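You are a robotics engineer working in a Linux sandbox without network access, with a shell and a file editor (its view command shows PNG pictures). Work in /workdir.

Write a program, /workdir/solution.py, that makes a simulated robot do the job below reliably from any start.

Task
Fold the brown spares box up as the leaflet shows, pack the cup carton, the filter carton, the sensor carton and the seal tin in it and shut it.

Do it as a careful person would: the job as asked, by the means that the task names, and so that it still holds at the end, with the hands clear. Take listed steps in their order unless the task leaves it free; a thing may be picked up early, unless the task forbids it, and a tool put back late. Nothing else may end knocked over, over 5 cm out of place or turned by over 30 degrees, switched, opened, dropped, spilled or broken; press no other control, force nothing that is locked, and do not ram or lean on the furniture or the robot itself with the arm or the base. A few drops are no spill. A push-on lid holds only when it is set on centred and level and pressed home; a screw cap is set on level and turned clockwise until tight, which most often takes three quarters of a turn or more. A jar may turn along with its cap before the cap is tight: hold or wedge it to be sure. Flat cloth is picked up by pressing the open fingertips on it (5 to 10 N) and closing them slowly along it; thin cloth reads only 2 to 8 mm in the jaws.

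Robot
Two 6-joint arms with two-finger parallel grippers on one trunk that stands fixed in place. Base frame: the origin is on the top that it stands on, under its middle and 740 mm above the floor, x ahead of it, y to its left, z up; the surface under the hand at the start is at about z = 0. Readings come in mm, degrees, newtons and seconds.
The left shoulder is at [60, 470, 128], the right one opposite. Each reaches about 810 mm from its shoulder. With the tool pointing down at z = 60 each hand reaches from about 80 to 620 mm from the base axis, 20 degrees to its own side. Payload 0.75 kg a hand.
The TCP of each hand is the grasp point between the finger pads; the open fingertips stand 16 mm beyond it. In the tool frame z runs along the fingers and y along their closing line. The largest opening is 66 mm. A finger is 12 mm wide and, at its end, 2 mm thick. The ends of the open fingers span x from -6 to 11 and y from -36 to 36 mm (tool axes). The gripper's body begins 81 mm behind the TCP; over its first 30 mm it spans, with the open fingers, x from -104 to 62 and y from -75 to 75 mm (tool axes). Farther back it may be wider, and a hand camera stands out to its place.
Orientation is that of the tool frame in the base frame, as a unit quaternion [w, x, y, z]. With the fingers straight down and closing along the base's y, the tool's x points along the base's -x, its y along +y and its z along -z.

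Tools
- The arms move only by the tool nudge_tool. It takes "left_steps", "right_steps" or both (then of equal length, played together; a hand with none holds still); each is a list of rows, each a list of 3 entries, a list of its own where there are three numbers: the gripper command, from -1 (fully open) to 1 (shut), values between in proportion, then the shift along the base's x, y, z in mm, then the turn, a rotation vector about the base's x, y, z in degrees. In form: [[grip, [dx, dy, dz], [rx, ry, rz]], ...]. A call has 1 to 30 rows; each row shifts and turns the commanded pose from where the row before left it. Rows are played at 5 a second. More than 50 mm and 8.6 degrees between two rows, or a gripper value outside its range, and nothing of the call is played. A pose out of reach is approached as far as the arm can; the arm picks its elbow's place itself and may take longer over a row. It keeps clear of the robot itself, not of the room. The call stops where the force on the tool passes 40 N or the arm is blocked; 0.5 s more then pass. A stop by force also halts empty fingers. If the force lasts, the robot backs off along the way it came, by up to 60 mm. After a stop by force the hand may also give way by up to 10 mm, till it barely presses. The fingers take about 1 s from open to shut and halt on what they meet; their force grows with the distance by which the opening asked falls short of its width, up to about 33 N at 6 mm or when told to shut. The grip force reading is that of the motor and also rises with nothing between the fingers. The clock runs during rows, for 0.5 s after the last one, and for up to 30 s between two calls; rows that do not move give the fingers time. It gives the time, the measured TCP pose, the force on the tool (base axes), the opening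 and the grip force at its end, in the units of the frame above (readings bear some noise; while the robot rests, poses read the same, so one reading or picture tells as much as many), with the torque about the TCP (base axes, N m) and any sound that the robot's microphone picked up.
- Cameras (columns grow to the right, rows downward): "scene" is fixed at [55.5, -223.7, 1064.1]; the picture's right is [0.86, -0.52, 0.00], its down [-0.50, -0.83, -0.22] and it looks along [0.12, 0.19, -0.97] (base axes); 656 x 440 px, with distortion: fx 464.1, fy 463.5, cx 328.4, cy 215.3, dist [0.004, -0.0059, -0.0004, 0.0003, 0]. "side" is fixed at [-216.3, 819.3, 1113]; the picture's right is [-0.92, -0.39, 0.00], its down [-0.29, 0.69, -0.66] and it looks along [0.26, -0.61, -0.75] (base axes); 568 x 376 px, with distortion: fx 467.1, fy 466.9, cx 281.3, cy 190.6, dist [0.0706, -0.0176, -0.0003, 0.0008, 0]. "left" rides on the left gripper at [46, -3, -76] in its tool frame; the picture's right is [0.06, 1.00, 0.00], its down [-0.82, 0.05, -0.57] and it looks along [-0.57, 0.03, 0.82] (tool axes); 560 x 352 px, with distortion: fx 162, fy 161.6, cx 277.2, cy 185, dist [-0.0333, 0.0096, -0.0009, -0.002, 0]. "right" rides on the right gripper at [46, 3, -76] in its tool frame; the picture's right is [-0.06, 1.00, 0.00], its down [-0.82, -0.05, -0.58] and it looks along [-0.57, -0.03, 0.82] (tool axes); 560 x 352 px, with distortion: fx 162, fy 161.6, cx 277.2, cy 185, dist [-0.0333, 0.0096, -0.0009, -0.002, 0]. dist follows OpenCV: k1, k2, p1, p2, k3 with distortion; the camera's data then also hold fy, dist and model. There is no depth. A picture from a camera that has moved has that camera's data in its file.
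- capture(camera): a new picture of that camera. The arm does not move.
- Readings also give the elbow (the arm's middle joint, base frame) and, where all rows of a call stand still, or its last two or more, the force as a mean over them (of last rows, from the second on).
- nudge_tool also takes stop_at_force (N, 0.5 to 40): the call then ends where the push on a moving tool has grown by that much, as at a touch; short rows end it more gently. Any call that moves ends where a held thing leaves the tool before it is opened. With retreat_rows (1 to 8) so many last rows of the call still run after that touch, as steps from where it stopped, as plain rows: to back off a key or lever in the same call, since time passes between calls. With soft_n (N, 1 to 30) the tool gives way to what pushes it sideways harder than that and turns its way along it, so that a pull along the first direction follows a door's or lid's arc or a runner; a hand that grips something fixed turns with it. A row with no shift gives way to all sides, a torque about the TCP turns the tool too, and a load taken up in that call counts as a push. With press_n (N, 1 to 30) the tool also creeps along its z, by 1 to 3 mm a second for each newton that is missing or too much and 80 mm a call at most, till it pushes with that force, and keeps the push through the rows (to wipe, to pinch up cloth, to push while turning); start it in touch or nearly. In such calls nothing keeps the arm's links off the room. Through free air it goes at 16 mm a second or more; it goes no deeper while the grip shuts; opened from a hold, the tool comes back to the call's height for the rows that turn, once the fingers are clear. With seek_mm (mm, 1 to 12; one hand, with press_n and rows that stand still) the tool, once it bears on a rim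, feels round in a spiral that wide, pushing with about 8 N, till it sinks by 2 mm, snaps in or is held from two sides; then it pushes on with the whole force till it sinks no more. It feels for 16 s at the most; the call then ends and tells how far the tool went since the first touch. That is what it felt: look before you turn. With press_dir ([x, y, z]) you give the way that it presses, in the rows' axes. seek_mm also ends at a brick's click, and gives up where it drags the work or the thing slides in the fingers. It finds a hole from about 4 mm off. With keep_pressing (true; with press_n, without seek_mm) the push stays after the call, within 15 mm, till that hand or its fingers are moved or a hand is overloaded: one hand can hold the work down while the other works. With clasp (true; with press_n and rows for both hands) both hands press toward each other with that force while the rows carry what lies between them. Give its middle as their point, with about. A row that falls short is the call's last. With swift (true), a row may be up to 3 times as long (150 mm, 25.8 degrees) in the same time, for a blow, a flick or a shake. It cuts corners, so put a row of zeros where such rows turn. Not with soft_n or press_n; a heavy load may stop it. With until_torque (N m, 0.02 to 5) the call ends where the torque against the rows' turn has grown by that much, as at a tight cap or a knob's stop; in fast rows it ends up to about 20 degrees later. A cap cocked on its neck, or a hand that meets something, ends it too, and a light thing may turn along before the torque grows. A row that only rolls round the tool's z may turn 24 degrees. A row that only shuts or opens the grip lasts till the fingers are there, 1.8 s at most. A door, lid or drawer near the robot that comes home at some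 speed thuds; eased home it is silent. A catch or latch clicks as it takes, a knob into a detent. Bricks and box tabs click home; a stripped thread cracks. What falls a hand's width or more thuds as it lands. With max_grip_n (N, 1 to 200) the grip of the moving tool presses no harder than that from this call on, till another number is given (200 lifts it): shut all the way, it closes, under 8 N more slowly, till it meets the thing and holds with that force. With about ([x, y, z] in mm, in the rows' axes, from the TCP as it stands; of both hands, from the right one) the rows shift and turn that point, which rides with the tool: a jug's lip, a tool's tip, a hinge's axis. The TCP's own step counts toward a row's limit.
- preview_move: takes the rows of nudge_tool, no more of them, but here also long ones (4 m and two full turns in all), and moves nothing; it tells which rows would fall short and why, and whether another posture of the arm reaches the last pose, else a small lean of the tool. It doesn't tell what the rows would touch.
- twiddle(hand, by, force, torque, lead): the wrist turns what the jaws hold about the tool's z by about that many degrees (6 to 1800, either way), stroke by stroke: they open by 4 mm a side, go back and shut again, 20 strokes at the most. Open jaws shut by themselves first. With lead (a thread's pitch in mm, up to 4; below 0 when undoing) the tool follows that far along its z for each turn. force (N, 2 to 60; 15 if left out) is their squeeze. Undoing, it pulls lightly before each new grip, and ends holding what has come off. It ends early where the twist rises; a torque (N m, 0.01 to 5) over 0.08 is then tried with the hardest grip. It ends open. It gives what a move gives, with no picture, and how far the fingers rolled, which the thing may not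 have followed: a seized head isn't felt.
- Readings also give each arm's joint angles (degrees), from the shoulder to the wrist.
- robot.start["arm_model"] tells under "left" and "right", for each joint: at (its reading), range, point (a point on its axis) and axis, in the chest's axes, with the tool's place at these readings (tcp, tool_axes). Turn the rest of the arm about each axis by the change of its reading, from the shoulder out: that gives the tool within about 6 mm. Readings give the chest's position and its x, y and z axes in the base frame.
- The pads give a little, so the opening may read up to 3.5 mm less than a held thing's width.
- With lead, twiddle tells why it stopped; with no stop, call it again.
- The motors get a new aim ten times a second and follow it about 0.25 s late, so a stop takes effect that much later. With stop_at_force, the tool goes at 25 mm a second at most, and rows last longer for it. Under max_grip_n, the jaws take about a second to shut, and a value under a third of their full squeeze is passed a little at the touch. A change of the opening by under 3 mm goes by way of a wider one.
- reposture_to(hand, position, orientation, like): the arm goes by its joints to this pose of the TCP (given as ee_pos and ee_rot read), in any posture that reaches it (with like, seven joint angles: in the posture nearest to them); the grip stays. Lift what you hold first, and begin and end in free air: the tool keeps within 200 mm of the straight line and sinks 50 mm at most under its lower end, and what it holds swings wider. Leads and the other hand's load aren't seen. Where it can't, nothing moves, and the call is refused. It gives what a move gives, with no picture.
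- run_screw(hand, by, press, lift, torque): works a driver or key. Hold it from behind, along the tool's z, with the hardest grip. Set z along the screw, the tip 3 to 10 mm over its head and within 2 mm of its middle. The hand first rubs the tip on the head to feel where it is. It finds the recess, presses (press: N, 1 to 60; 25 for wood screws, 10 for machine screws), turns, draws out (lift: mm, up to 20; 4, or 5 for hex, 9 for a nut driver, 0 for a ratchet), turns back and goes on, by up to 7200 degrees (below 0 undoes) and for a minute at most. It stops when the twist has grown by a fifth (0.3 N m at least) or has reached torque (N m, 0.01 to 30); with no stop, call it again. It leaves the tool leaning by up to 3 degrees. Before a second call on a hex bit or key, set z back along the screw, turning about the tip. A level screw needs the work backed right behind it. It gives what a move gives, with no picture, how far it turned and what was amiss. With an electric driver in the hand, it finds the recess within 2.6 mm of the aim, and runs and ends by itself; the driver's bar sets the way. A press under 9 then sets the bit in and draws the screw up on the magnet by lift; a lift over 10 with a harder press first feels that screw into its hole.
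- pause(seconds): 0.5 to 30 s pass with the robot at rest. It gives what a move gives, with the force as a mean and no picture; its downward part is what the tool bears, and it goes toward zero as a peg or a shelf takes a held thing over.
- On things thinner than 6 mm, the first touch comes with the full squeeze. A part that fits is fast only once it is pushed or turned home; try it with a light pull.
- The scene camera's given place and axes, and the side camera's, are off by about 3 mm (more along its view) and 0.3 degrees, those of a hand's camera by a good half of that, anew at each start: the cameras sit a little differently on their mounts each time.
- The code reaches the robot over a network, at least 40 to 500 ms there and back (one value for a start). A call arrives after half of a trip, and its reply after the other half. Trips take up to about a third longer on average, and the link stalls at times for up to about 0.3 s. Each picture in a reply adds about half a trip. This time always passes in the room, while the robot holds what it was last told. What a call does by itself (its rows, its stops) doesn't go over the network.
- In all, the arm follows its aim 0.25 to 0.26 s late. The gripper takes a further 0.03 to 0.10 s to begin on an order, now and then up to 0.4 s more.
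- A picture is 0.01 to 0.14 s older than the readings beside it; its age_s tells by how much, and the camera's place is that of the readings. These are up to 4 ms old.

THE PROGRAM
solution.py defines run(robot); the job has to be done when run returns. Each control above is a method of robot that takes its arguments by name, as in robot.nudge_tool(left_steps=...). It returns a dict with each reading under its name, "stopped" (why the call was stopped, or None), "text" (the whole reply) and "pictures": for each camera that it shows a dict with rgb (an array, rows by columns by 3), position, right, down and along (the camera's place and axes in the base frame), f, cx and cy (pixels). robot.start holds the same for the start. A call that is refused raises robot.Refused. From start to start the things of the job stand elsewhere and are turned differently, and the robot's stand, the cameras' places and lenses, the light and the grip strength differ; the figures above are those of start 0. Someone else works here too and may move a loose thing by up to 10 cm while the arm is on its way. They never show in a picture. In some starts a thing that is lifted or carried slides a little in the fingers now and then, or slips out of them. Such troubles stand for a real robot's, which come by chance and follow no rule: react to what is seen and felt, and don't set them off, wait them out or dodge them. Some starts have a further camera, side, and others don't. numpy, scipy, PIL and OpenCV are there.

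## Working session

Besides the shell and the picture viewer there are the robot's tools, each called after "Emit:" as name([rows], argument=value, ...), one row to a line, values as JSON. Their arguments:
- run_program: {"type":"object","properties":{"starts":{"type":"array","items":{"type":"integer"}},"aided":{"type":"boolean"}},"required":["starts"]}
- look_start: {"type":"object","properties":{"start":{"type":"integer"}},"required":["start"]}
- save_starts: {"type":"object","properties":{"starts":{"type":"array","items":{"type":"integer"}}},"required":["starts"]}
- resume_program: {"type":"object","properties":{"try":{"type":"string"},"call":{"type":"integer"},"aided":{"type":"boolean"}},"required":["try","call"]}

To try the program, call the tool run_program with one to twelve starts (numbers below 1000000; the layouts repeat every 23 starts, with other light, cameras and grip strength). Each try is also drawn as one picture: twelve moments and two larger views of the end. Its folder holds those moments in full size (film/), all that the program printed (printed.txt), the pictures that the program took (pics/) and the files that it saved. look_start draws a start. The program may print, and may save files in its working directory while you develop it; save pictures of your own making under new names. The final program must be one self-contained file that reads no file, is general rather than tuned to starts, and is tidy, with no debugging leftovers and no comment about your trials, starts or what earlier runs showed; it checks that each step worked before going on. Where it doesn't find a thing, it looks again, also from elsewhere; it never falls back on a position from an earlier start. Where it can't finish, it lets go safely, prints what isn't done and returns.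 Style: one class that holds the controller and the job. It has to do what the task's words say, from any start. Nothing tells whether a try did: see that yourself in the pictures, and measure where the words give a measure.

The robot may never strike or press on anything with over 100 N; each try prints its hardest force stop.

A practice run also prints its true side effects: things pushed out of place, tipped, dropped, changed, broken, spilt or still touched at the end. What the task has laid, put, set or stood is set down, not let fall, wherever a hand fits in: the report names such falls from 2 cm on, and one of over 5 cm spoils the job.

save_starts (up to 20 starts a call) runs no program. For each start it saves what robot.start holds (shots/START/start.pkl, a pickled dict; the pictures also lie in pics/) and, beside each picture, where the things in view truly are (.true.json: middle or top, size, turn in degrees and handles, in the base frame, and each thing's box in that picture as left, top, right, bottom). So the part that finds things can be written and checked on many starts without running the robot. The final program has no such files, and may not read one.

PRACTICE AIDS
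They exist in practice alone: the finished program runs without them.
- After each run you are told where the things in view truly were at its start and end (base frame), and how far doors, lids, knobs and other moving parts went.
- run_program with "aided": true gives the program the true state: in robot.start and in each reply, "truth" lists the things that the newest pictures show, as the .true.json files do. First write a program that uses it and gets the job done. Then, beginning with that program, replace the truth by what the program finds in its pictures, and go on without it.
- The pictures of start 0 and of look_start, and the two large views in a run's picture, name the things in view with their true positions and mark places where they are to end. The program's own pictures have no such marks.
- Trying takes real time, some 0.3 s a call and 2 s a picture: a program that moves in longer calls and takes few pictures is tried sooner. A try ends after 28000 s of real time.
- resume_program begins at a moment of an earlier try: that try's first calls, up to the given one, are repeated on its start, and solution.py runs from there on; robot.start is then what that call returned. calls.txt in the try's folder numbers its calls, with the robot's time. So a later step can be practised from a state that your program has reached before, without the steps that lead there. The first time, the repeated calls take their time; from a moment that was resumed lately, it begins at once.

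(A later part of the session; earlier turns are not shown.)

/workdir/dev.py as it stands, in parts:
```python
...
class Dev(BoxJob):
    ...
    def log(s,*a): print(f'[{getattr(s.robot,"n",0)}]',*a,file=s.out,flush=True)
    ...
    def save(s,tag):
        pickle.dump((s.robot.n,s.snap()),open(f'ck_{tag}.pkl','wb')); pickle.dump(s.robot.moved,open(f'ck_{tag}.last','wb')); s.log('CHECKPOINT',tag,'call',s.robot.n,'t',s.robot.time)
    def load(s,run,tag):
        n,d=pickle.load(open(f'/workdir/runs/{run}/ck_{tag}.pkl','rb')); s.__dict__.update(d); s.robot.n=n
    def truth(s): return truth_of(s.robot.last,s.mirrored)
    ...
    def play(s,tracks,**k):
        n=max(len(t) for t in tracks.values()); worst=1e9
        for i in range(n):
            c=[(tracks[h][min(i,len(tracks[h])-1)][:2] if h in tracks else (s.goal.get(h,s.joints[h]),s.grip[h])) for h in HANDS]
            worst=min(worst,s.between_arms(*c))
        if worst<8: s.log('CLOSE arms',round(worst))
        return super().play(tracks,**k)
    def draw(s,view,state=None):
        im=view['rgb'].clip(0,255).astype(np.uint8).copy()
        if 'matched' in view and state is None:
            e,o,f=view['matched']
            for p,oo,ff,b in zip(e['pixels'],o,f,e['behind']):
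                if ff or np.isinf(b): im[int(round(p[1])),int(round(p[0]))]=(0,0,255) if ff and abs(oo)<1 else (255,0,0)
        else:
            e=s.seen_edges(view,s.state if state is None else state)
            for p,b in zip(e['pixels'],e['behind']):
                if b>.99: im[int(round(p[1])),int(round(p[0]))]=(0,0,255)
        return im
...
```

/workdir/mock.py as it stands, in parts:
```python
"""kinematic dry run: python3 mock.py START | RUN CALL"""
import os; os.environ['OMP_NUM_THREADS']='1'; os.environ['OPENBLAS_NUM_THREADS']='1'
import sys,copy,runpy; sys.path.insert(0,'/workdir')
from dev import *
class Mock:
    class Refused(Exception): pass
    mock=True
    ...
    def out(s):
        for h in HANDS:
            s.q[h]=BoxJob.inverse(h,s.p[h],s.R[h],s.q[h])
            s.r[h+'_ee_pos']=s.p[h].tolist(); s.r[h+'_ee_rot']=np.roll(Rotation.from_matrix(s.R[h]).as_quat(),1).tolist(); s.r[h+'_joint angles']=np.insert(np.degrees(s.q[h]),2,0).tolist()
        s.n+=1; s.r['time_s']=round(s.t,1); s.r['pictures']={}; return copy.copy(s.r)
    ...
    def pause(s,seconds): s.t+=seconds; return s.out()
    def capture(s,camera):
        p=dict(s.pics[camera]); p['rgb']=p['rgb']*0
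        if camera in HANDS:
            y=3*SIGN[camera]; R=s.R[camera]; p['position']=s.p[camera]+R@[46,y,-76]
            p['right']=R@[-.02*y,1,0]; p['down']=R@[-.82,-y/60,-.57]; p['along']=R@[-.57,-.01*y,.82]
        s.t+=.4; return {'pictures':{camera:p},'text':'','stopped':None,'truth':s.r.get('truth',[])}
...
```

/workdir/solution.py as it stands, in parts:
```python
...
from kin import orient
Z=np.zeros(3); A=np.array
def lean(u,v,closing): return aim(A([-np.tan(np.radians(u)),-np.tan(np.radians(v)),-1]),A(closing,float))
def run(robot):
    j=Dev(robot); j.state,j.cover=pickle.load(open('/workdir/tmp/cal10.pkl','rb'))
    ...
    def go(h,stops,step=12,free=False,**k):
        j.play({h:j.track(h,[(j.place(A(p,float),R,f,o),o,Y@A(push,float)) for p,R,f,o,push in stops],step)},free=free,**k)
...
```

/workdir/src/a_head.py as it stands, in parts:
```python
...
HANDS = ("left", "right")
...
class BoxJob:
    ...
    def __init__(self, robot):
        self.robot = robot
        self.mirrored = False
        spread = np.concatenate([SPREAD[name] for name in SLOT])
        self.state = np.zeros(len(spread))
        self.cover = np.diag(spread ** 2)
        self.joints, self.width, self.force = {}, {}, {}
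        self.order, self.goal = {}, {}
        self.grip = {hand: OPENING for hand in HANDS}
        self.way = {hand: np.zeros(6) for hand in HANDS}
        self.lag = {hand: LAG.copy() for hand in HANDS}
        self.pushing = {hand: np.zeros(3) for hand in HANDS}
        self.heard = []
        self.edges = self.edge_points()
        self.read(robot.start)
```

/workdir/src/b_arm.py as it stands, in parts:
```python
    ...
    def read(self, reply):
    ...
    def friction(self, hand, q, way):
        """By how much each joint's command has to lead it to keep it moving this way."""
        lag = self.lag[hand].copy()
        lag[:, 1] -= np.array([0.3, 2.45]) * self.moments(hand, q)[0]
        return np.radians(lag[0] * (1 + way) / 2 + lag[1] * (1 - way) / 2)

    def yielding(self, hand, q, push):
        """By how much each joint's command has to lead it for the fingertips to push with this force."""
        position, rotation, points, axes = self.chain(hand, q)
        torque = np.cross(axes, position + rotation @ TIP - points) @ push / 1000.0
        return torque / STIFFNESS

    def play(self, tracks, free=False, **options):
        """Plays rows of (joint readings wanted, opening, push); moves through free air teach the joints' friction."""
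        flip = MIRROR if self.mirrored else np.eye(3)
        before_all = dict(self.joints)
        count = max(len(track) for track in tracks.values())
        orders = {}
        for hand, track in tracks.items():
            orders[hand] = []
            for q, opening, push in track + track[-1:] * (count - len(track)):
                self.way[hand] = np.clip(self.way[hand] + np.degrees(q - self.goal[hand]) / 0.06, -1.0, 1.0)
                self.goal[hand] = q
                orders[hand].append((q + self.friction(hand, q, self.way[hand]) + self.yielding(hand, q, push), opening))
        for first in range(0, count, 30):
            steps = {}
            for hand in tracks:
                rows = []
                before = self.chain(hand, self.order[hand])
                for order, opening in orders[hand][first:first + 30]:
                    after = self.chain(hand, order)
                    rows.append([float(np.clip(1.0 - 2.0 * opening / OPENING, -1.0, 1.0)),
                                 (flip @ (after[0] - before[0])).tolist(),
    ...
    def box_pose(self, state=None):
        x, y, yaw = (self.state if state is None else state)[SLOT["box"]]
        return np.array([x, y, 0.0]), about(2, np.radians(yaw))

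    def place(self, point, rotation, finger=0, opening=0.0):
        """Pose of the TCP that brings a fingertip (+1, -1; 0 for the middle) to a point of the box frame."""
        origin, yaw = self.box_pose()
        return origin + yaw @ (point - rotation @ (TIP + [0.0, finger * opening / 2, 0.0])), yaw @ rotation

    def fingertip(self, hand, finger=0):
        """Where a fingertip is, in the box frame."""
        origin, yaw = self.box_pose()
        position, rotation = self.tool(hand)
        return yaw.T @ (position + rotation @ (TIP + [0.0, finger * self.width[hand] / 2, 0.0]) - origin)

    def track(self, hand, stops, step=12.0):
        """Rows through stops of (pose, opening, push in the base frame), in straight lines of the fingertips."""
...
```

View /workdir/tmp/a.png

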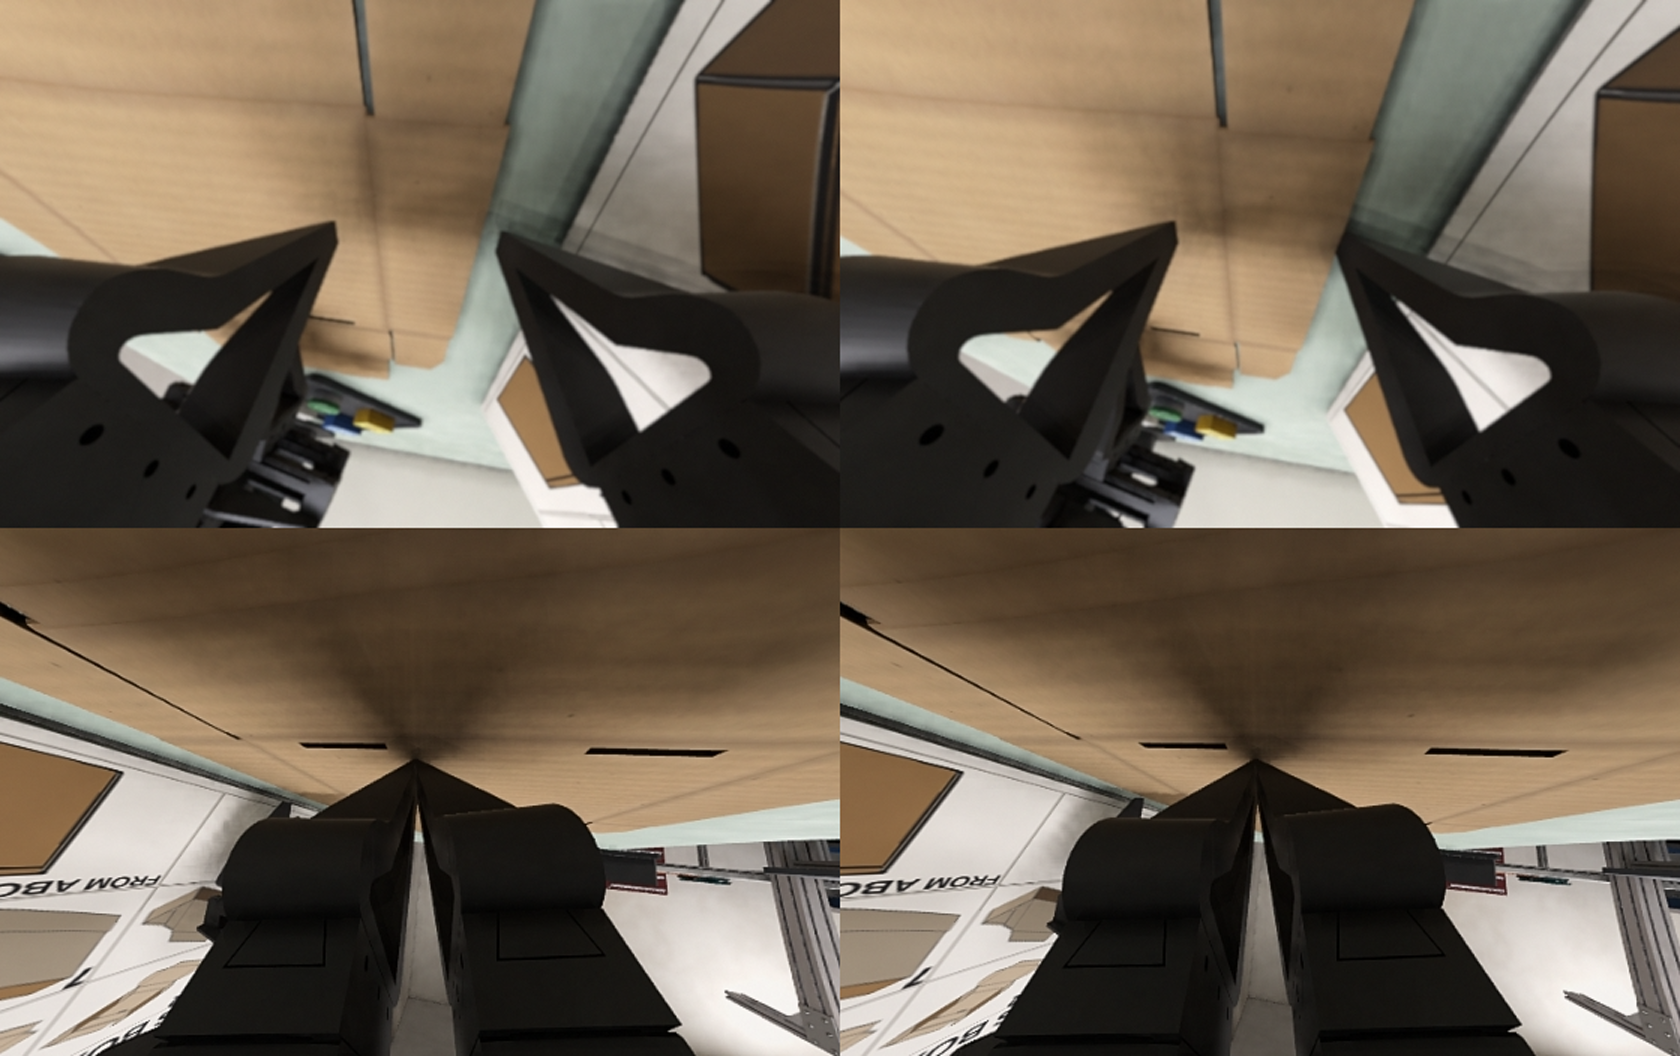

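```bash
cd /workdir; sed -n 18,30p runs/011_start10/calls.txt | cut -c1-150
```

```text
18 27.5 s nudge_tool
19 28.5 s nudge_tool
20 29.5 s nudge_tool
21 29.7 s capture
22 30.1 s capture
23 30.4 s capture
24 32.0 s nudge_tool
25 32.9 s nudge_tool
26 34.3 s nudge_tool
27 35.5 s nudge_tool
28 35.8 s capture
29 36.9 s nudge_tool
30 37.9 s nudge_tool
```

```bash
cd /workdir; python3 - <<'E'
p='dev.py'; s=open(p).read()
s=s.replace('''    def draw(s,view''','''    def go(s,h,stops,step=12,free=False,**k):
        Y=s.box_pose()[1]
        s.play({h:s.track(h,[(s.place(A(p,float),R,f,o),o,Y@A(push,float)) for p,R,f,o,push in stops],step)},free=free,**k)
    def st(s,h,f=0,tag=''):
        t=s.truth(); b=t.pop('box',None)
        s.log(tag,h[0],'tip',s.fingertip(h,f),'F',s.force[h].round(),'w',s.width[h],'box',b and [int(x) for x in b[:4]],{k:int(v) for k,v in t.items() if abs(v)>.9})
    def draw(s,view''')
s+='''Z=np.zeros(3); A=np.array
def lean(u,v,closing): return aim(A([-np.tan(np.radians(u)),-np.tan(np.radians(v)),-1]),A(closing,float))
'''
open(p,'w').write(s)
open('hdr.py','w').write('''import os; os.environ['OMP_NUM_THREADS']='1'; os.environ['OPENBLAS_NUM_THREADS']='1'
import sys; sys.path.insert(0,'/workdir')
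from dev import *
from kin import orient
''')
E
cat hdr.py - > solution.py <<'E'
def run(robot):
    j=Dev(robot); j.load('011_start10','a'); go,st=j.go,j.st
    RR=lean(-15,-42,[-1,0,0]); RL=lean(8,0,[1,0,0])
    go('right',[([25,-52,7],RR,0,0,[0,0,-22])],3); st('right')
    for F in (8,14):
        go('left',[([152,30,12],RL,1,66,Z),([152,30,0],RL,1,66,[0,0,-3])],6); st('left',1)
        go('left',[([144.7,30,0],RL,1,66,[0,0,-2])],2); st('left',1)
        go('left',[([144.7,30,0],RL,1,66,[-F,0,-2])],2); st('left',1)
        for th in (1,3,6,10,20):
            t=np.radians(th); e=A([96.5+48.2*np.cos(t)+1.5*np.sin(t),30,1.5+48.2*np.sin(t)-1.5*np.cos(t)])
            go('left',[(e,RL,1,66,[-F,0,0])],2); st('left',1,f'F{F} th{th}')
        j.capture('left')
        go('left',[([152,30,30],RL,1,66,Z)],6); st('left',1,'off')
    RE=lean(0,8,[0,1,0]); RE=RE if RE[0,0]>0 else lean(0,8,[0,-1,0]); f=int(np.sign(RE[1,1]))
    go('left',[([125,130,30],RL,1,66,Z),([117,131,30],RE,f,66,Z)],12,True)
    for F in (4,8):
        go('left',[([117,131,12],RE,f,66,Z),([117,131,0],RE,f,66,[0,0,-3])],6); st('left',f)
        go('left',[([117,123.5,0],RE,f,66,[0,0,-2])],2); st('left',f)
        go('left',[([117,123.5,0],RE,f,66,[0,-F,-2])],2); st('left',f)
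        for th in (1,3,6,10,20):
            t=np.radians(th); e=A([117,68.5+55*np.cos(t)+1.5*np.sin(t),1.5+55*np.sin(t)-1.5*np.cos(t)])
            go('left',[(e,RE,f,66,[0,-F,0])],2); st('left',f,f'F{F} th{th}')
        j.capture('left')
        go('left',[([117,131,30],RE,f,66,Z)],6); st('left',f,'off')
E
python3 mock.py 011_start10 a; grep CLOSE tmp/mock/out.txt
```

```text
mock ok, calls 38 time 58
```

Emit:
resume_program(try="011_start10", call=23, aided=true)

```text
start 10: the program ran to its end; ended at 91 s after 42 calls; force stops 0; side effects: sb box is still touched; picture: runs/012_start10/film.png
truly, at the start (base frame, mm): brown spares box middle [216.0, 93.0, 2.0], turned 1.0 degrees; cup carton middle [227.0, -287.0, 15.0], turned 140.0 degrees; brown spares box inside top [215.0, 95.0, 3.0], turned 1.0 degrees; filter carton middle [164.0, -227.0, 14.0], turned 131.0 degrees; sensor carton middle [286.0, -226.0, 14.0], turned 133.0 degrees; seal tin middle [224.0, -164.0, 14.0], turned 136.0 degrees; leaflet middle [492.0, 107.0, 133.0], turned -85.0 degrees; brown spares box right front ear middle [338.0, -2.0, 2.0], turned to -0.0 degrees (shut 90.0, open 0.0); brown spares box right side middle [336.0, 96.0, 2.0], turned to 0.0 degrees (shut 90.0, open 0.0); brown spares box front wall middle [218.0, -3.0, 2.0], turned to -0.0 degrees (shut 90.0, open 0.0); brown spares box wall top middle [218.0, -30.0, 2.0], turned to -0.0 degrees (shut 90.0, open 0.0); brown spares box inner wall middle [219.0, -57.0, 2.0], turned to 0.0 degrees (shut 90.0, open 0.0); brown spares box right back ear middle [334.0, 191.0, 2.0], turned to 0.0 degrees (shut 90.0, open 0.0); brown spares box back wall middle [213.0, 189.0, 2.0], turned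 to -0.0 degrees (shut 90.0, open 0.0); brown spares box left front ear middle [97.0, -7.0, 2.0], turned to -0.0 degrees (shut 90.0, open 0.0); brown spares box right lid wing middle [322.0, 285.0, 2.0], turned to 0.0 degrees (shut 90.0, open 0.0)
truly, at the end (base frame, mm): brown spares box middle [207.0, 87.0, 2.0], turned 4.0 degrees; cup carton middle [227.0, -287.0, 15.0], turned 140.0 degrees; brown spares box inside top [207.0, 88.0, 3.0], turned 4.0 degrees; filter carton middle [164.0, -227.0, 14.0], turned 131.0 degrees; sensor carton middle [286.0, -226.0, 14.0], turned 133.0 degrees; seal tin middle [224.0, -164.0, 14.0], turned 136.0 degrees; brown spares box right back ear middle [322.0, 189.0, 7.0], turned to 11.7 degrees (shut 90.0, open 0.0); brown spares box front wall middle [213.0, -9.0, 2.0], turned to 0.0 degrees (shut 90.0, open 0.0); brown spares box wall top middle [215.0, -36.0, 2.0], turned to -0.0 degrees (shut 90.0, open 0.0); brown spares box inner wall middle [217.0, -63.0, 2.0], turned to -0.0 degrees (shut 90.0, open 0.0); brown spares box right lid wing middle [306.0, 282.0, 2.0], turned to 0.0 degrees (shut 90.0, open 0.0); brown spares box right front ear middle [334.0, -3.0, 2.0], turned to 0.0 degrees (shut 90.0, open 0.0); brown spares box right side middle [328.0, 94.0, 2.0], turned to 0.5 degrees (shut 90.0, open 0.0); brown spares box back wall middle [202.0, 182.0, 2.0], turned to 0.0 degrees (shut 90.0, open 0.0); brown spares box left front ear middle [93.0, -18.0, 2.0], turned to 0.0 degrees (shut 90.0, open 0.0); brown spares box left side middle [87.0, 79.0, 2.0], turned to 0.0 degrees (shut 90.0, open 0.0)
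truly, parts that move: brown spares box right front ear turns from 90 (shut) to 0 (open) degrees: -0 at the start, -0 to -0 on the way, 0 at the end; brown spares box right side turns from 90 (shut) to 0 (open) degrees: 0 at the start, 0 to 4.8 on the way, 0.5 at the end; brown spares box front wall turns from 90 (shut) to 0 (open) degrees: -0 at the start, -0 to -0 on the way, 0 at the end; brown spares box wall top turns from 90 (shut) to 0 (open) degrees: -0 at the start, -0 to -0 on the way, -0 at the end; brown spares box inner wall turns from 90 (shut) to 0 (open) degrees: 0 at the start, 0 to 0 on the way, -0 at the end; brown spares box right back ear turns from 90 (shut) to 0 (open) degrees: 0 at the start, 0 to 32.2 on the way, 11.7 at the end; brown spares box back wall turns from 90 (shut) to 0 (open) degrees: -0 at the start, -0 to -0 on the way, 0 at the end; brown spares box left front ear turns from 90 (shut) to 0 (open) degrees: -0 at the start, -0 to -0 on the way, 0 at the end
```

```bash
cd /workdir; d=$(ls -d runs/* | tail -1); echo $d; cut -c1-200 $d/out.txt
```

```text
runs/012_start10
[24]  r tip [ 23.7 -53.7   7.5] F [4. 7. 4.] w 0.2 box [215, 91, 1, 0] {}
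[25]  l tip [151.1  30.3  -0.2] F [-1.  4.  8.] w 65.9 box [214, 91, 1, 0] {}
[26]  l tip [146.5  30.8  -0.2] F [ 12. -11.  -2.] w 66.0 box [214, 90, 1, 0] {}
[27]  l tip [141.6  31.   -0.1] F [18. -8. -2.] w 66.0 box [213, 90, 1, 0] {}
[28] F8 th1 l tip [138.5  32.3   0.2] F [ 2.  6. -6.] w 66.0 box [211, 89, 2, 0] {}
[29] F8 th3 l tip [138.3  29.6   2.5] F [ 6.  2. -5.] w 66.0 box [210, 89, 3, 0] {'side+': 1}
[30] F8 th6 l tip [137.4  27.5   3.4] F [ 4.  2. -7.] w 66.0 box [210, 89, 3, 0] {'side+': 1}
[31] F8 th10 l tip [136.8  27.7   6.2] F [ 7. -0. -7.] w 66.0 box [210, 89, 3, 0] {'side+': 4}
[32] F8 th20 l tip [129.2  23.9  14.3] F [-1.  1. -7.] w 66.0 box [210, 88, 3, 0] {}
[34] off l tip [152.9  31.4  30.2] F [-3.  2. -6.] w 66.0 box [210, 88, 3, 0] {}
[35]  l tip [153.5  33.3  -0.6] F [ 3. -3. 12.] w 65.5 box [210, 88, 3, 0] {}
[36]  l tip [146.   31.   -0.2] F [ 13. -11.  -1.] w 65.7 box [210, 88, 3, 0] {}
[37]  l tip [136.2  27.2  -0.2] F [18. -7. -1.] w 65.7 box [209, 88, 3, 0] {}
[38] F14 th1 l tip [135.1  28.1  -0.1] F [14. -2. -5.] w 65.7 box [208, 88, 4, 0] {}
[39] F14 th3 l tip [133.3  29.1   1.3] F [ 6.  9. -7.] w 65.7 box [207, 88, 4, 0] {'side+': 2}
[40] F14 th6 l tip [133.2  29.    2.7] F [10.  2. -6.] w 65.7 box [206, 88, 4, 0] {'side+': 4}
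[41] F14 th10 l tip [123.5  20.1   6. ] F [ 2. -3. -6.] w 65.7 box [206, 88, 5, 0] {}
[42] F14 th20 l tip [119.2  19.2  13. ] F [ 1. -0. -6.] w 65.7 box [206, 88, 5, 0] {}
[44] off l tip [152.   32.2  28.8] F [-2.  1. -7.] w 65.7 box [206, 88, 5, 0] {}
[46]  l tip [117.4 133.4   0.1] F [ 3. -1.  9.] w 65.7 box [206, 87, 5, 0] {}
[47]  l tip [117.7 125.5   0.5] F [-8. 10. -0.] w 65.7 box [206, 87, 5, 0] {}
[48]  l tip [117.8 125.    0.3] F [-3. 12.  2.] w 65.7 box [206, 87, 4, 0] {}
[49] F4 th1 l tip [117.6 124.8   0.7] F [ 1.  9. -8.] w 65.7 box [206, 87, 4, 0] {}
[50] F4 th3 l tip [118.6 124.2   2.9] F [ 3.  7. -8.] w 65.7 box [206, 87, 4, 0] {'back ear+': 2}
[51] F4 th6 l tip [118.7 123.7   6.3] F [ 1.  6. -8.] w 65.7 box [206, 87, 4, 0] {'back ear+': 6}
[52] F4 th10 l tip [118.7 123.3   9.8] F [ 1.  6. -8.] w 65.7 box [206, 87, 4, 0] {'back ear+': 10}
[53] F4 th20 l tip [119.2 120.5  20.2] F [ 1.  8. -6.] w 65.7 box [207, 87, 4, 0] {'back ear+': 21}
[55] off l tip [117.1 131.3  29.3] F [  8. -10.  -4.] w 65.7 box [207, 87, 4, 0] {'back ear+': 4}
[56]  l tip [116.5 132.6   0. ] F [ 1. -2.  7.] w 65.7 box [207, 87, 4, 0] {'back ear+': 4}
[57]  l tip [117.5 124.7   0. ] F [-8.  8.  0.] w 65.7 box [207, 87, 4, 0] {'back ear+': 4}
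[58]  l tip [117.4 122.4   0.5] F [-3. 13.  2.] w 65.7 box [207, 87, 4, 0] {'back ear+': 5}
[59] F8 th1 l tip [117.8 122.    1.2] F [ 0. 11. -7.] w 65.7 box [207, 87, 4, 0] {'back ear+': 6}
[60] F8 th3 l tip [118.2 121.2   4.3] F [ 0.  9. -7.] w 65.7 box [207, 87, 4, 0] {'back ear+': 9}
[61] F8 th6 l tip [118.3 120.5   8.3] F [ 1.  9. -7.] w 65.7 box [207, 87, 4, 0] {'back ear+': 13}
[62] F8 th10 l tip [118.4 119.3  12.4] F [ 1. 10. -8.] w 65.7 box [207, 87, 4, 0] {'back ear+': 17}
[63] F8 th20 l tip [117.  113.9  22.8] F [ 0.  4. -7.] w 65.7 box [207, 87, 4, 0] {'back ear+': 32}
[65] off l tip [118.1 130.5  29.9] F [ 9. -9. -3.] w 65.7 box [207, 87, 4, 0] {'back ear+': 11}
```

```bash
cd /workdir; python3 - <<'E'
p='src/b_arm.py'; s=open(p).read()
s=s.replace('''                self.way[hand] = np.clip(self.way[hand] + np.degrees(q - self.goal[hand]) / 0.06, -1.0, 1.0)
                self.goal[hand] = q
                orders[hand].append((q + self.friction(hand, q, self.way[hand]) + self.yielding(hand, q, push), opening))
''','''                lead = self.yielding(hand, q, push)
                change = np.degrees(q + lead - self.goal[hand] - self.lead[hand])
                self.way[hand] = np.clip(self.way[hand] + change / 0.06, -1.0, 1.0)
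                self.goal[hand], self.lead[hand] = q, lead
                orders[hand].append((q + lead + self.friction(hand, q, self.way[hand]), opening))
''')
open(p,'w').write(s)
p='src/a_head.py'; s=open(p).read()
s=s.replace('''        self.lag =''','''        self.lead = {hand: np.zeros(6) for hand in HANDS}
        self.lag =''')
open(p,'w').write(s)
E
cat hdr.py - > solution.py <<'E'
def arc(th,L):
    t=np.radians(th)
    if th<=90: return L*np.cos(t)+1.5*np.sin(t)-.14*min(th/6,10), 1.5+L*np.sin(t)-1.5*np.cos(t)-min(th/6,10)
    return (L-10)*np.cos(t)+1.5*np.sin(t), 1.5+(L-10)*np.sin(t)-1.5*np.cos(t)
def run(robot):
    j=Dev(robot); j.load('011_start10','a'); go,st=j.go,j.st
    RR=lean(-15,-42,[-1,0,0]); RL=lean(8,10,[1,0,0])
    go('right',[([25,-52,30],RR,0,0,Z),([-10,-5,30],RR,0,0,Z),([-10,-5,7],RR,0,0,Z),([-10,-5,7],RR,0,0,[0,0,-25])],8); st('right')
    F=10
    go('left',[([152,0,12],RL,1,66,Z),([152,0,1],RL,1,66,Z),([152,0,1],RL,1,66,[0,0,-2])],6); st('left',1)
    go('left',[([144.7,0,1],RL,1,66,[0,0,-2])],2); st('left',1)
    go('left',[([144.7,0,1],RL,1,66,[-F,0,-2])],2); st('left',1)
    for th in (3,6,10,15,20,30,45):
        a,z=arc(th,48.2); t=np.radians(th)
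        go('left',[([96.5+a,0,z+1],RL,1,66,-F*A([np.cos(t),0,np.sin(t)]))],2); st('left',1,f'F{F} th{th}')
    j.capture('left'); st('right')
    go('left',[([152,0,40],RL,1,66,Z)],6); st('left',1,'off')
    if j.truth().get('side+',0)>5:
      for top in (60,90,120,150):
        th0=j.truth()['side+']
        go('left',[([150,0,max(arc(th0,48.2)[1],2)],RL,1,66,Z)]+[([96.5+arc(th,48.2)[0],0,arc(th,48.2)[1]+1],RL,1,66,Z) for th in np.linspace(th0,top,7)],8); st('left',1,f'top{top}')
        j.robot.pause(seconds=1); st('left',1)
        go('left',[([96.5+arc(th,48.2)[0],0,arc(th,48.2)[1]+3],RL,1,66,Z) for th in np.linspace(top,30,5)]+[([152,0,40],RL,1,66,Z)],12); st('left',1,'off')
        j.robot.pause(seconds=3); st('left',1)
      j.capture('left'); j.capture('side')
      return
    RE=lean(0,8,[0,1,0]); RE=RE if RE[0,0]>0 else lean(0,8,[0,-1,0]); f=int(np.sign(RE[1,1]))
    go('left',[([125,130,30],RL,1,66,Z),([117,131,30],RE,f,66,Z)],12,True)
    for top in (60,90,120,150):
        th0=j.truth().get('back ear+',0)
        go('left',[([117,130,20],RE,f,66,Z),([117,130,arc(th0,55)[1]],RE,f,66,Z)]+[([117,68.5+arc(th,55)[0],arc(th,55)[1]],RE,f,66,[0,-4*(th<50),0]) for th in np.linspace(th0,top,9)],4); st('left',f,f'top{top}')
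        go('left',[([117,68.5+arc(th,55)[0],arc(th,55)[1]+3],RE,f,66,Z) for th in np.linspace(top,30,5)]+[([117,130,40],RE,f,66,Z)],12); st('left',f,'off')
        j.robot.pause(seconds=3); st('left',1)
E
python3 mock.py 011_start10 a; grep CLOSE tmp/mock/out.txt
cat > res.sh <<'E'
cd /workdir; d=$(ls -d runs/* | tail -1); echo $d; cut -c1-${1:-220} $d/out.txt
E
chmod +x res.sh
```

```text
mock ok, calls 28 time 87
[48] CLOSE arms 6
[50] CLOSE arms 5
```

Emit:
resume_program(try="011_start10", call=23, aided=true)

```text
start 10: the program ran to its end; ended at 123 s after 29 calls; force stops 0; side effects: sb box is still touched; picture: runs/013_start10/film.png
truly, at the start (base frame, mm): brown spares box middle [216.0, 93.0, 2.0], turned 1.0 degrees; cup carton middle [227.0, -287.0, 15.0], turned 140.0 degrees; brown spares box inside top [215.0, 95.0, 3.0], turned 1.0 degrees; filter carton middle [164.0, -227.0, 14.0], turned 131.0 degrees; sensor carton middle [286.0, -226.0, 14.0], turned 133.0 degrees; seal tin middle [224.0, -164.0, 14.0], turned 136.0 degrees; leaflet middle [492.0, 107.0, 133.0], turned -85.0 degrees; brown spares box right front ear middle [338.0, -2.0, 2.0], turned to -0.0 degrees (shut 90.0, open 0.0); brown spares box right side middle [336.0, 96.0, 2.0], turned to 0.0 degrees (shut 90.0, open 0.0); brown spares box front wall middle [218.0, -3.0, 2.0], turned to -0.0 degrees (shut 90.0, open 0.0); brown spares box wall top middle [218.0, -30.0, 2.0], turned to -0.0 degrees (shut 90.0, open 0.0); brown spares box inner wall middle [219.0, -57.0, 2.0], turned to 0.0 degrees (shut 90.0, open 0.0); brown spares box right back ear middle [334.0, 191.0, 2.0], turned to 0.0 degrees (shut 90.0, open 0.0); brown spares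 box back wall middle [213.0, 189.0, 2.0], turned to -0.0 degrees (shut 90.0, open 0.0); brown spares box left front ear middle [97.0, -7.0, 2.0], turned to -0.0 degrees (shut 90.0, open 0.0); brown spares box right lid wing middle [322.0, 285.0, 2.0], turned to 0.0 degrees (shut 90.0, open 0.0)
truly, at the end (base frame, mm): brown spares box middle [213.0, 89.0, 2.0], turned 1.0 degrees; cup carton middle [227.0, -287.0, 15.0], turned 140.0 degrees; brown spares box inside top [212.0, 90.0, 3.0], turned 1.0 degrees; filter carton middle [164.0, -227.0, 14.0], turned 131.0 degrees; sensor carton middle [286.0, -226.0, 14.0], turned 133.0 degrees; seal tin middle [224.0, -164.0, 14.0], turned 136.0 degrees; brown spares box right back ear middle [331.0, 186.0, 2.0], turned to 0.1 degrees (shut 90.0, open 0.0); brown spares box front wall middle [214.0, -7.0, 2.0], turned to 0.0 degrees (shut 90.0, open 0.0); brown spares box right lid wing middle [319.0, 280.0, 2.0], turned to 0.0 degrees (shut 90.0, open 0.0); brown spares box back wall middle [211.0, 184.0, 2.0], turned to 0.1 degrees (shut 90.0, open 0.0); brown spares box left side middle [92.0, 86.0, 2.0], turned to 0.1 degrees (shut 90.0, open 0.0); brown spares box wall top middle [215.0, -35.0, 2.0], turned to -0.0 degrees (shut 90.0, open 0.0); brown spares box right side middle [333.0, 91.0, 2.0], turned to 0.1 degrees (shut 90.0, open 0.0); brown spares box left front ear middle [94.0, -11.0, 2.0], turned to 0.0 degrees (shut 90.0, open 0.0); brown spares box inner wall middle [215.0, -61.0, 2.0], turned to -0.0 degrees (shut 90.0, open 0.0); brown spares box lid middle [209.0, 275.0, 2.0], turned to -0.0 degrees (shut 90.0, open 0.0)
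truly, parts that move: brown spares box right front ear turns from 90 (shut) to 0 (open) degrees: -0 at the start, -0 to -0 on the way, 0 at the end; brown spares box right side turns from 90 (shut) to 0 (open) degrees: 0 at the start, 0 to 0.2 on the way, 0.1 at the end; brown spares box front wall turns from 90 (shut) to 0 (open) degrees: -0 at the start, -0 to -0 on the way, 0 at the end; brown spares box wall top turns from 90 (shut) to 0 (open) degrees: -0 at the start, -0 to -0 on the way, -0 at the end; brown spares box inner wall turns from 90 (shut) to 0 (open) degrees: 0 at the start, 0 to 0 on the way, -0 at the end; brown spares box right back ear turns from 90 (shut) to 0 (open) degrees: 0 at the start, 0 to 0.1 on the way, 0.1 at the end; brown spares box back wall turns from 90 (shut) to 0 (open) degrees: -0 at the start, -0 to 0.1 on the way, 0.1 at the end; brown spares box left front ear turns from 90 (shut) to 0 (open) degrees: -0 at the start, -0 to -0 on the way, 0 at the end
```

```bash
/workdir/res.sh
```

```text
runs/013_start10
[24]  r tip [-11.2  -6.8   7.9] F [ 2. 17. 23.] w 0.1 box [214, 90, 1, 0] {}
[25]  l tip [151.5   0.6   0.8] F [1. 0. 9.] w 65.9 box [214, 90, 1, 0] {}
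[26]  l tip [146.3   1.2   0.8] F [ 12. -11.  -2.] w 66.0 box [214, 90, 1, 0] {}
[27]  l tip [142.    1.2   0.6] F [7. 6. 6.] w 66.0 box [213, 90, 1, 0] {}
[28] F10 th3 l tip [141.4  -1.3   2.4] F [ 8.  2. -7.] w 66.0 box [213, 90, 1, 0] {}
[29] F10 th6 l tip [128.3  -8.8   3.8] F [ 5. -5. -5.] w 66.0 box [213, 89, 1, 0] {}
[30] F10 th10 l tip [127.4  -8.6   4.1] F [ 5. -5. -7.] w 66.0 box [213, 89, 1, 0] {}
[31] F10 th15 l tip [126.8  -8.8   8.4] F [ 8. -8. -5.] w 66.0 box [213, 89, 1, 0] {}
[32] F10 th20 l tip [124.7  -7.3   9.8] F [ 8. -7. -5.] w 66.0 box [213, 89, 1, 0] {}
[33] F10 th30 l tip [121.   -3.7  12.8] F [  9. -10.  -4.] w 66.0 box [213, 89, 1, 0] {}
[34] F10 th45 l tip [116.2  -1.4  19.2] F [ 10. -12.  -5.] w 66.0 box [213, 89, 1, 0] {}
[35]  r tip [-12.3  -7.3   7.9] F [ 1.  8. 22.] w 0.1 box [213, 89, 1, 0] {}
[36] off l tip [152.7   0.   38.8] F [-12.  10.  -1.] w 66.0 box [213, 89, 1, 0] {}
[38] top60 l tip [117.   96.2  38.9] F [-8. 11. -2.] w 66.0 box [213, 89, 1, 0] {}
[39] off l tip [115.3 130.7  39.1] F [ 9. -8. -2.] w 66.0 box [213, 89, 1, 0] {}
[40]  l tip [115.6  65.4  48.4] F [ 9. -8. -2.] w 66.0 box [213, 89, 1, 0] {}
[42] top90 l tip [116.7  67.5  47. ] F [-9. 11. -2.] w 66.0 box [213, 89, 1, 0] {}
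[43] off l tip [117.5 130.   40.2] F [ 9. -8. -2.] w 66.0 box [213, 89, 1, 0] {}
[44]  l tip [117.6  64.7  49.7] F [ 9. -8. -2.] w 66.0 box [213, 89, 1, 0] {}
[46] top120 l tip [116.6  48.   41.6] F [-8. 12. -2.] w 66.0 box [213, 89, 1, 0] {}
[47] off l tip [117.2 131.2  40.2] F [ 9. -9. -3.] w 66.0 box [213, 89, 1, 0] {}
[48]  l tip [117.4  65.9  49.7] F [ 9. -9. -3.] w 66.0 box [213, 89, 1, 0] {}
[48] CLOSE arms 6
[50] top150 l tip [116.7  30.7  25.6] F [-7. 10.  1.] w 66.0 box [213, 89, 1, 0] {}
[50] CLOSE arms 5
[51] off l tip [117.8 130.8  40.3] F [ 9. -9. -3.] w 66.0 box [213, 89, 1, 0] {}
[52]  l tip [117.9  65.5  49.7] F [ 9. -9. -3.] w 66.0 box [213, 89, 1, 0] {}
```

```bash
cd /workdir; cat hdr.py - > solution.py <<'E'
def run(robot):
    j=Dev(robot); j.load('011_start10','a'); go,st=j.go,j.st
    RR=lean(-15,-42,[-1,0,0])
    go('right',[([25,-52,30],RR,0,0,Z),([-10,-5,30],RR,0,0,Z),([-10,-5,7],RR,0,0,Z),([-10,-5,7],RR,0,0,[0,0,-25])],8); st('right')
    for (u,v,F) in ((8,0,3),(8,0,7),(-3,0,5),(20,0,5),(8,10,5),(2,0,5)):
        b=j.truth()['box']; j.state[SLOT['box']]=[b[0]+4.6,b[1]+.7,b[2]]
        RL=lean(u,v,[1,0,0]); z0=-.5+6*np.sin(np.radians(v))+2*max(0,np.sin(np.radians(u))); o=66 if u>3 else 36
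        if u<=3: o=66
        go('left',[([152,0,20],RL,1,o,Z),([152,0,z0],RL,1,o,Z),([152,0,z0],RL,1,o,[0,0,-2])],6)
        go('left',[([144.7,0,z0],RL,1,o,[0,0,-2])],2); a=j.fingertip('left',1)
        go('left',[([144.7,0,z0],RL,1,o,[-F,0,-2])],2); st('left',1,f'== u{u} v{v} F{F} from {a}')
        out=[]
        for dz in (0,.7,1.4,2.1,3,4,6,8,11,15):
            go('left',[([96.5+np.sqrt(48.2**2-dz**2),0,z0+dz],RL,1,o,-F*A([1,0,dz/48]))],2); t=j.fingertip('left',1)
            out.append(f'{t}:{int(j.truth().get("side+",-9))}')
            if t[2]>5 and j.truth().get('side+',0)<1: break
        j.log(' '.join(out).replace('  ',' ').replace('  ',' ')); j.capture('left')
        go('left',[([152,0,30],RL,1,o,Z)],6); st('left',1,'off')
E
python3 mock.py 011_start10 a; grep CLOSE tmp/mock/out.txt
```

```text
mock ok, calls 31 time 58
[36] CLOSE arms 6
[37] CLOSE arms 2
[38] CLOSE arms 2
[39] CLOSE arms 2
[41] CLOSE arms 2
[55] CLOSE arms 7
[56] CLOSE arms 7
[57] CLOSE arms 7
```

Emit:
resume_program(try="011_start10", call=23, aided=true)

```text
start 10: the program ran to its end; ended at 148 s after 91 calls; force stops 0; side effects: sb box is still touched; picture: runs/014_start10/film.png
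truly, at the start (base frame, mm): brown spares box middle [216.0, 93.0, 2.0], turned 1.0 degrees; cup carton middle [227.0, -287.0, 15.0], turned 140.0 degrees; brown spares box inside top [215.0, 95.0, 3.0], turned 1.0 degrees; filter carton middle [164.0, -227.0, 14.0], turned 131.0 degrees; sensor carton middle [286.0, -226.0, 14.0], turned 133.0 degrees; seal tin middle [224.0, -164.0, 14.0], turned 136.0 degrees; leaflet middle [492.0, 107.0, 133.0], turned -85.0 degrees; brown spares box right front ear middle [338.0, -2.0, 2.0], turned to -0.0 degrees (shut 90.0, open 0.0); brown spares box right side middle [336.0, 96.0, 2.0], turned to 0.0 degrees (shut 90.0, open 0.0); brown spares box front wall middle [218.0, -3.0, 2.0], turned to -0.0 degrees (shut 90.0, open 0.0); brown spares box wall top middle [218.0, -30.0, 2.0], turned to -0.0 degrees (shut 90.0, open 0.0); brown spares box inner wall middle [219.0, -57.0, 2.0], turned to 0.0 degrees (shut 90.0, open 0.0); brown spares box right back ear middle [334.0, 191.0, 2.0], turned to 0.0 degrees (shut 90.0, open 0.0); brown spares box back wall middle [213.0, 189.0, 2.0], turned to -0.0 degrees (shut 90.0, open 0.0); brown spares box left front ear middle [97.0, -7.0, 2.0], turned to -0.0 degrees (shut 90.0, open 0.0); brown spares box right lid wing middle [322.0, 285.0, 2.0], turned to 0.0 degrees (shut 90.0, open 0.0)
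truly, at the end (base frame, mm): brown spares box middle [211.0, 88.0, 2.0], turned 1.0 degrees; cup carton middle [227.0, -287.0, 15.0], turned 140.0 degrees; brown spares box inside top [211.0, 90.0, 3.0], turned 1.0 degrees; filter carton middle [164.0, -227.0, 14.0], turned 131.0 degrees; sensor carton middle [286.0, -226.0, 14.0], turned 133.0 degrees; seal tin middle [224.0, -164.0, 14.0], turned 136.0 degrees; brown spares box right side middle [332.0, 90.0, 2.0], turned to 1.3 degrees (shut 90.0, open 0.0); brown spares box front wall middle [212.0, -8.0, 2.0], turned to 0.0 degrees (shut 90.0, open 0.0); brown spares box right back ear middle [330.0, 185.0, 2.0], turned to 0.0 degrees (shut 90.0, open 0.0); brown spares box right front ear middle [333.0, -8.0, 2.0], turned to 0.0 degrees (shut 90.0, open 0.0); brown spares box back wall middle [210.0, 184.0, 2.0], turned to 0.1 degrees (shut 90.0, open 0.0); brown spares box left side middle [90.0, 86.0, 2.0], turned to 0.1 degrees (shut 90.0, open 0.0); brown spares box wall top middle [213.0, -35.0, 2.0], turned to -0.0 degrees (shut 90.0, open 0.0); brown spares box left front ear middle [92.0, -11.0, 2.0], turned to 0.0 degrees (shut 90.0, open 0.0); brown spares box inner wall middle [213.0, -62.0, 2.0], turned to -0.0 degrees (shut 90.0, open 0.0); brown spares box left back ear middle [89.0, 181.0, 2.0], turned to 0.1 degrees (shut 90.0, open 0.0)
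truly, parts that move: brown spares box right front ear turns from 90 (shut) to 0 (open) degrees: -0 at the start, -0 to -0 on the way, 0 at the end; brown spares box right side turns from 90 (shut) to 0 (open) degrees: 0 at the start, 0 to 15 on the way, 1.3 at the end; brown spares box front wall turns from 90 (shut) to 0 (open) degrees: -0 at the start, -0 to -0 on the way, 0 at the end; brown spares box wall top turns from 90 (shut) to 0 (open) degrees: -0 at the start, -0 to -0 on the way, -0 at the end; brown spares box inner wall turns from 90 (shut) to 0 (open) degrees: 0 at the start, 0 to 0 on the way, -0 at the end; brown spares box right back ear turns from 90 (shut) to 0 (open) degrees: 0 at the start, 0 to 0 on the way, 0 at the end; brown spares box back wall turns from 90 (shut) to 0 (open) degrees: -0 at the start, -0 to 0.1 on the way, 0.1 at the end; brown spares box left front ear turns from 90 (shut) to 0 (open) degrees: -0 at the start, -0 to -0 on the way, 0 at the end
```

```bash
/workdir/res.sh 400
```

```text
runs/014_start10
[24]  r tip [-11.2  -6.8   7.9] F [ 2. 17. 23.] w 0.1 box [214, 90, 1, 0] {}
[27] == u8 v0 F3 from [146.4   1.6  -0.3] l tip [144.3   1.7  -0.4] F [ 9. -6. -1.] w 66.0 box [214, 90, 1, 0] {}
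[37] [144.1 1.5 -0.1]:0 [144.3 0.6 1.5]:1 [144.2 0.2 1.7]:1 [144.2 -0.2 2.2]:1 [144. -0.5 2.6]:1 [140.1 -3.1 3.8]:1 [138.6 -2.6 4.7]:1 [137.7 -3. 6.8]:1 [137.3 -2.8 8.9]:1 [136.4 -3. 12.7]:1
[39] off l tip [152.    1.8  28.9] F [-1.  1. -7.] w 66.0 box [214, 89, 1, 0] {'side+': 1}
[42] == u8 v0 F7 from [146.9   1.4  -0.5] l tip [143.8   0.7  -0.5] F [9. 1. 2.] w 66.1 box [213, 89, 1, 0] {'side+': 1}
[52] [143.5 0.6 -0.1]:1 [143.2 0.3 2.5]:4 [143.1 0.1 2.7]:4 [143.1 -0.2 3. ]:5 [143.2 -0.3 3.2]:5 [143.1 -0.4 3.4]:5 [142.7 -0.3 3.7]:5 [142.7 -0.4 5.1]:7 [142.3 -0.5 6.2]:9 [141.7 -0.6 10.7]:14
[54] off l tip [152.2   1.6  28.6] F [-2.  1. -8.] w 66.1 box [213, 88, 1, 0] {}
[54] CLOSE arms 1
[55] CLOSE arms -3
[56] CLOSE arms -3
[57] == u-3 v0 F5 from [149.2   0.9   6.5] l tip [143.1  -1.2   5.9] F [ 6. -2.  7.] w 65.0 box [213, 88, 1, 0] {'side+': 1}
[57] CLOSE arms -3
[58] CLOSE arms -3
[59] CLOSE arms -3
[60] CLOSE arms -3
[61] CLOSE arms -3
[62] CLOSE arms -4
[63] CLOSE arms -4
[64] CLOSE arms -4
[65] CLOSE arms -4
[66] CLOSE arms -4
[67] [136.8 -4.4 5.3]:1 [136.3 -5.1 5.9]:1 [136.3 -5.3 6.3]:1 [136.3 -5.6 6.6]:1 [135.8 -5.9 6.9]:1 [135.7 -6. 7.1]:1 [135.1 -5.3 7.3]:1 [135. -5.1 7.7]:1 [133.7 -4.4 8.1]:1 [132.9 -4.1 12.2]:1
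[68] CLOSE arms -2
[69] off l tip [153.    2.8  29. ] F [-2.  1. -8.] w 66.2 box [212, 88, 1, 0] {'side+': 1}
[72] == u20 v0 F5 from [147.4   1.4   0.1] l tip [144.2   0.8   0.3] F [ 4.  5. -2.] w 66.2 box [212, 88, 1, 0] {'side+': 1}
[82] [144.1 0.9 0.6]:1 [144.2 1. 2.1]:3 [144.2 0.6 2.6]:3 [144. -0. 2.9]:4 [143.9 -0.3 3.3]:4 [143.8 -0.2 3.7]:4 [143.8 -0.4 4.8]:5 [143.6 -0.4 6.3]:7 [134.8 -4.9 9.2]:2 [135.1 -5.4 14.5]:2
[84] off l tip [153.5   2.   28.7] F [-13.  13.  -2.] w 66.2 box [212, 88, 1, 0] {'side+': 2}
[87] == u8 v10 F5 from [147.    1.9   0.7] l tip [144.2   1.5   0.8] F [11. -2.  3.] w 65.7 box [212, 88, 1, 0] {'side+': 2}
[97] [143.8 0.8 2.8]:5 [143.7 0.2 3.7]:5 [143.7 -0.1 4. ]:5 [143.7 -0.2 4.2]:5 [143.6 -0.3 4.5]:6 [143.7 -0.5 4.9]:6 [143.5 -0.6 5.2]:6 [143.5 -0.6 6.1]:7 [142.8 -0.8 8.8]:11 [133.1 -3.8 13.1]:2
[99] off l tip [153.4   1.9  28.5] F [-2.  1. -7.] w 65.7 box [211, 88, 1, 0] {'side+': 2}
[99] CLOSE arms 6
[100] CLOSE arms 1
[101] CLOSE arms 1
[102] == u2 v0 F5 from [146.1   2.8   0.2] l tip [144.6   2.9  -0.1] F [12. -4.  2.] w 66.1 box [211, 88, 1, 0] {'side+': 2}
[102] CLOSE arms 1
[103] CLOSE arms 1
[104] CLOSE arms 1
[105] CLOSE arms 1
[106] CLOSE arms 1
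[107] CLOSE arms 1
[108] CLOSE arms 1
[109] CLOSE arms 1
[110] CLOSE arms 1
[111] CLOSE arms 1
[112] [144.4 2.6 0.9]:3 [144.7 2.6 1.7]:4 [144.7 2.4 2. ]:4 [144.6 2.2 2.2]:4 [144.5 2.1 2.6]:5 [144.4 2.1 3.1]:5 [144.2 1.8 3.6]:6 [144.1 2.1 4.4]:7 [143.8 2.1 6.4]:10 [143.3 2. 10.6]:14
[113] CLOSE arms 4
[114] off l tip [153.4   2.3  28.6] F [-3.  1. -7.] w 66.1 box [211, 88, 1, 0] {'side+': 1}
```

```bash
cd /workdir; cat hdr.py - > solution.py <<'E'
def arc(th,L):
    t=np.radians(th)
    if th<=90: return L*np.cos(t)+1.5*np.sin(t)-.14*min(th/6,10), 1.5+L*np.sin(t)-1.5*np.cos(t)-min(th/6,10)
    return (L-10)*np.cos(t)+1.5*np.sin(t), 1.5+(L-10)*np.sin(t)-1.5*np.cos(t)
def run(robot):
    j=Dev(robot); j.load('011_start10','a'); go,st=j.go,j.st
    RR=lean(-15,-42,[-1,0,0])
    go('right',[([25,-52,30],RR,0,0,Z),([-20,-15,30],RR,0,0,Z),([-20,-15,7],RR,0,0,Z),([-20,-15,7],RR,0,0,[0,0,-25])],8); st('right')
    for k in range(3):
        u,v,F=8,0,6.5
        b=j.truth()['box']; j.state[SLOT['box']]=[b[0]+4.6,b[1]+.7,b[2]]
        RL=lean(u,v,[1,0,0]); z0=-.2; o=66
        go('left',[([152,0,20],RL,1,o,Z),([152,0,z0],RL,1,o,Z),([152,0,z0],RL,1,o,[0,0,-2])],6)
        go('left',[([144.7,0,z0],RL,1,o,[0,0,-2])],2); a=j.fingertip('left',1)
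        go('left',[([144.7,0,z0],RL,1,o,[-F,0,-2])],2); st('left',1,f'== u{u} v{v} F{F} from {a}')
        out=[]
        for dz in (0,2,4,8,12,16,20,25,30,35):
            go('left',[([96.5+np.sqrt(48.2**2-max(0,dz-3)**2),0,z0+dz],RL,1,o,-F*A([1,0,0]))],1); t=j.fingertip('left',1)
            out.append(f'{t}:{int(j.truth().get("side+",-9))}')
            if t[2]>5 and j.truth().get('side+',0)<3: break
        j.log(' '.join(out).replace('  ',' ').replace('  ',' ')); j.capture('left')
        go('left',[([152,0,30],RL,1,o,Z)],6); st('left',1,'off')
        if j.truth().get('side+',0)>5: break
    j.save('b')
    RL=lean(8,12,[1,0,0])
    if j.truth().get('side+',0)>5:
      for top in (60,90,120,150):
        th0=j.truth()['side+']
        go('left',[([150,0,max(arc(th0,48.2)[1],2)],RL,1,66,Z)]+[([96.5+arc(th,48.2)[0],0,arc(th,48.2)[1]+1],RL,1,66,[-5*(th<50),0,0]) for th in np.linspace(th0,top,7)],4); st('left',1,f'top{top}')
        j.robot.pause(seconds=1); st('left',1)
        go('left',[([96.5+arc(th,48.2)[0],0,arc(th,48.2)[1]+3],RL,1,66,Z) for th in np.linspace(top,30,5)]+[([152,0,40],RL,1,66,Z)],12); st('left',1,'off')
        j.robot.pause(seconds=3); st('left',1)
      j.capture('left'); j.capture('side')
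E
python3 mock.py 011_start10 a; grep CLOSE tmp/mock/out.txt
```

```text
mock ok, calls 16 time 31
```

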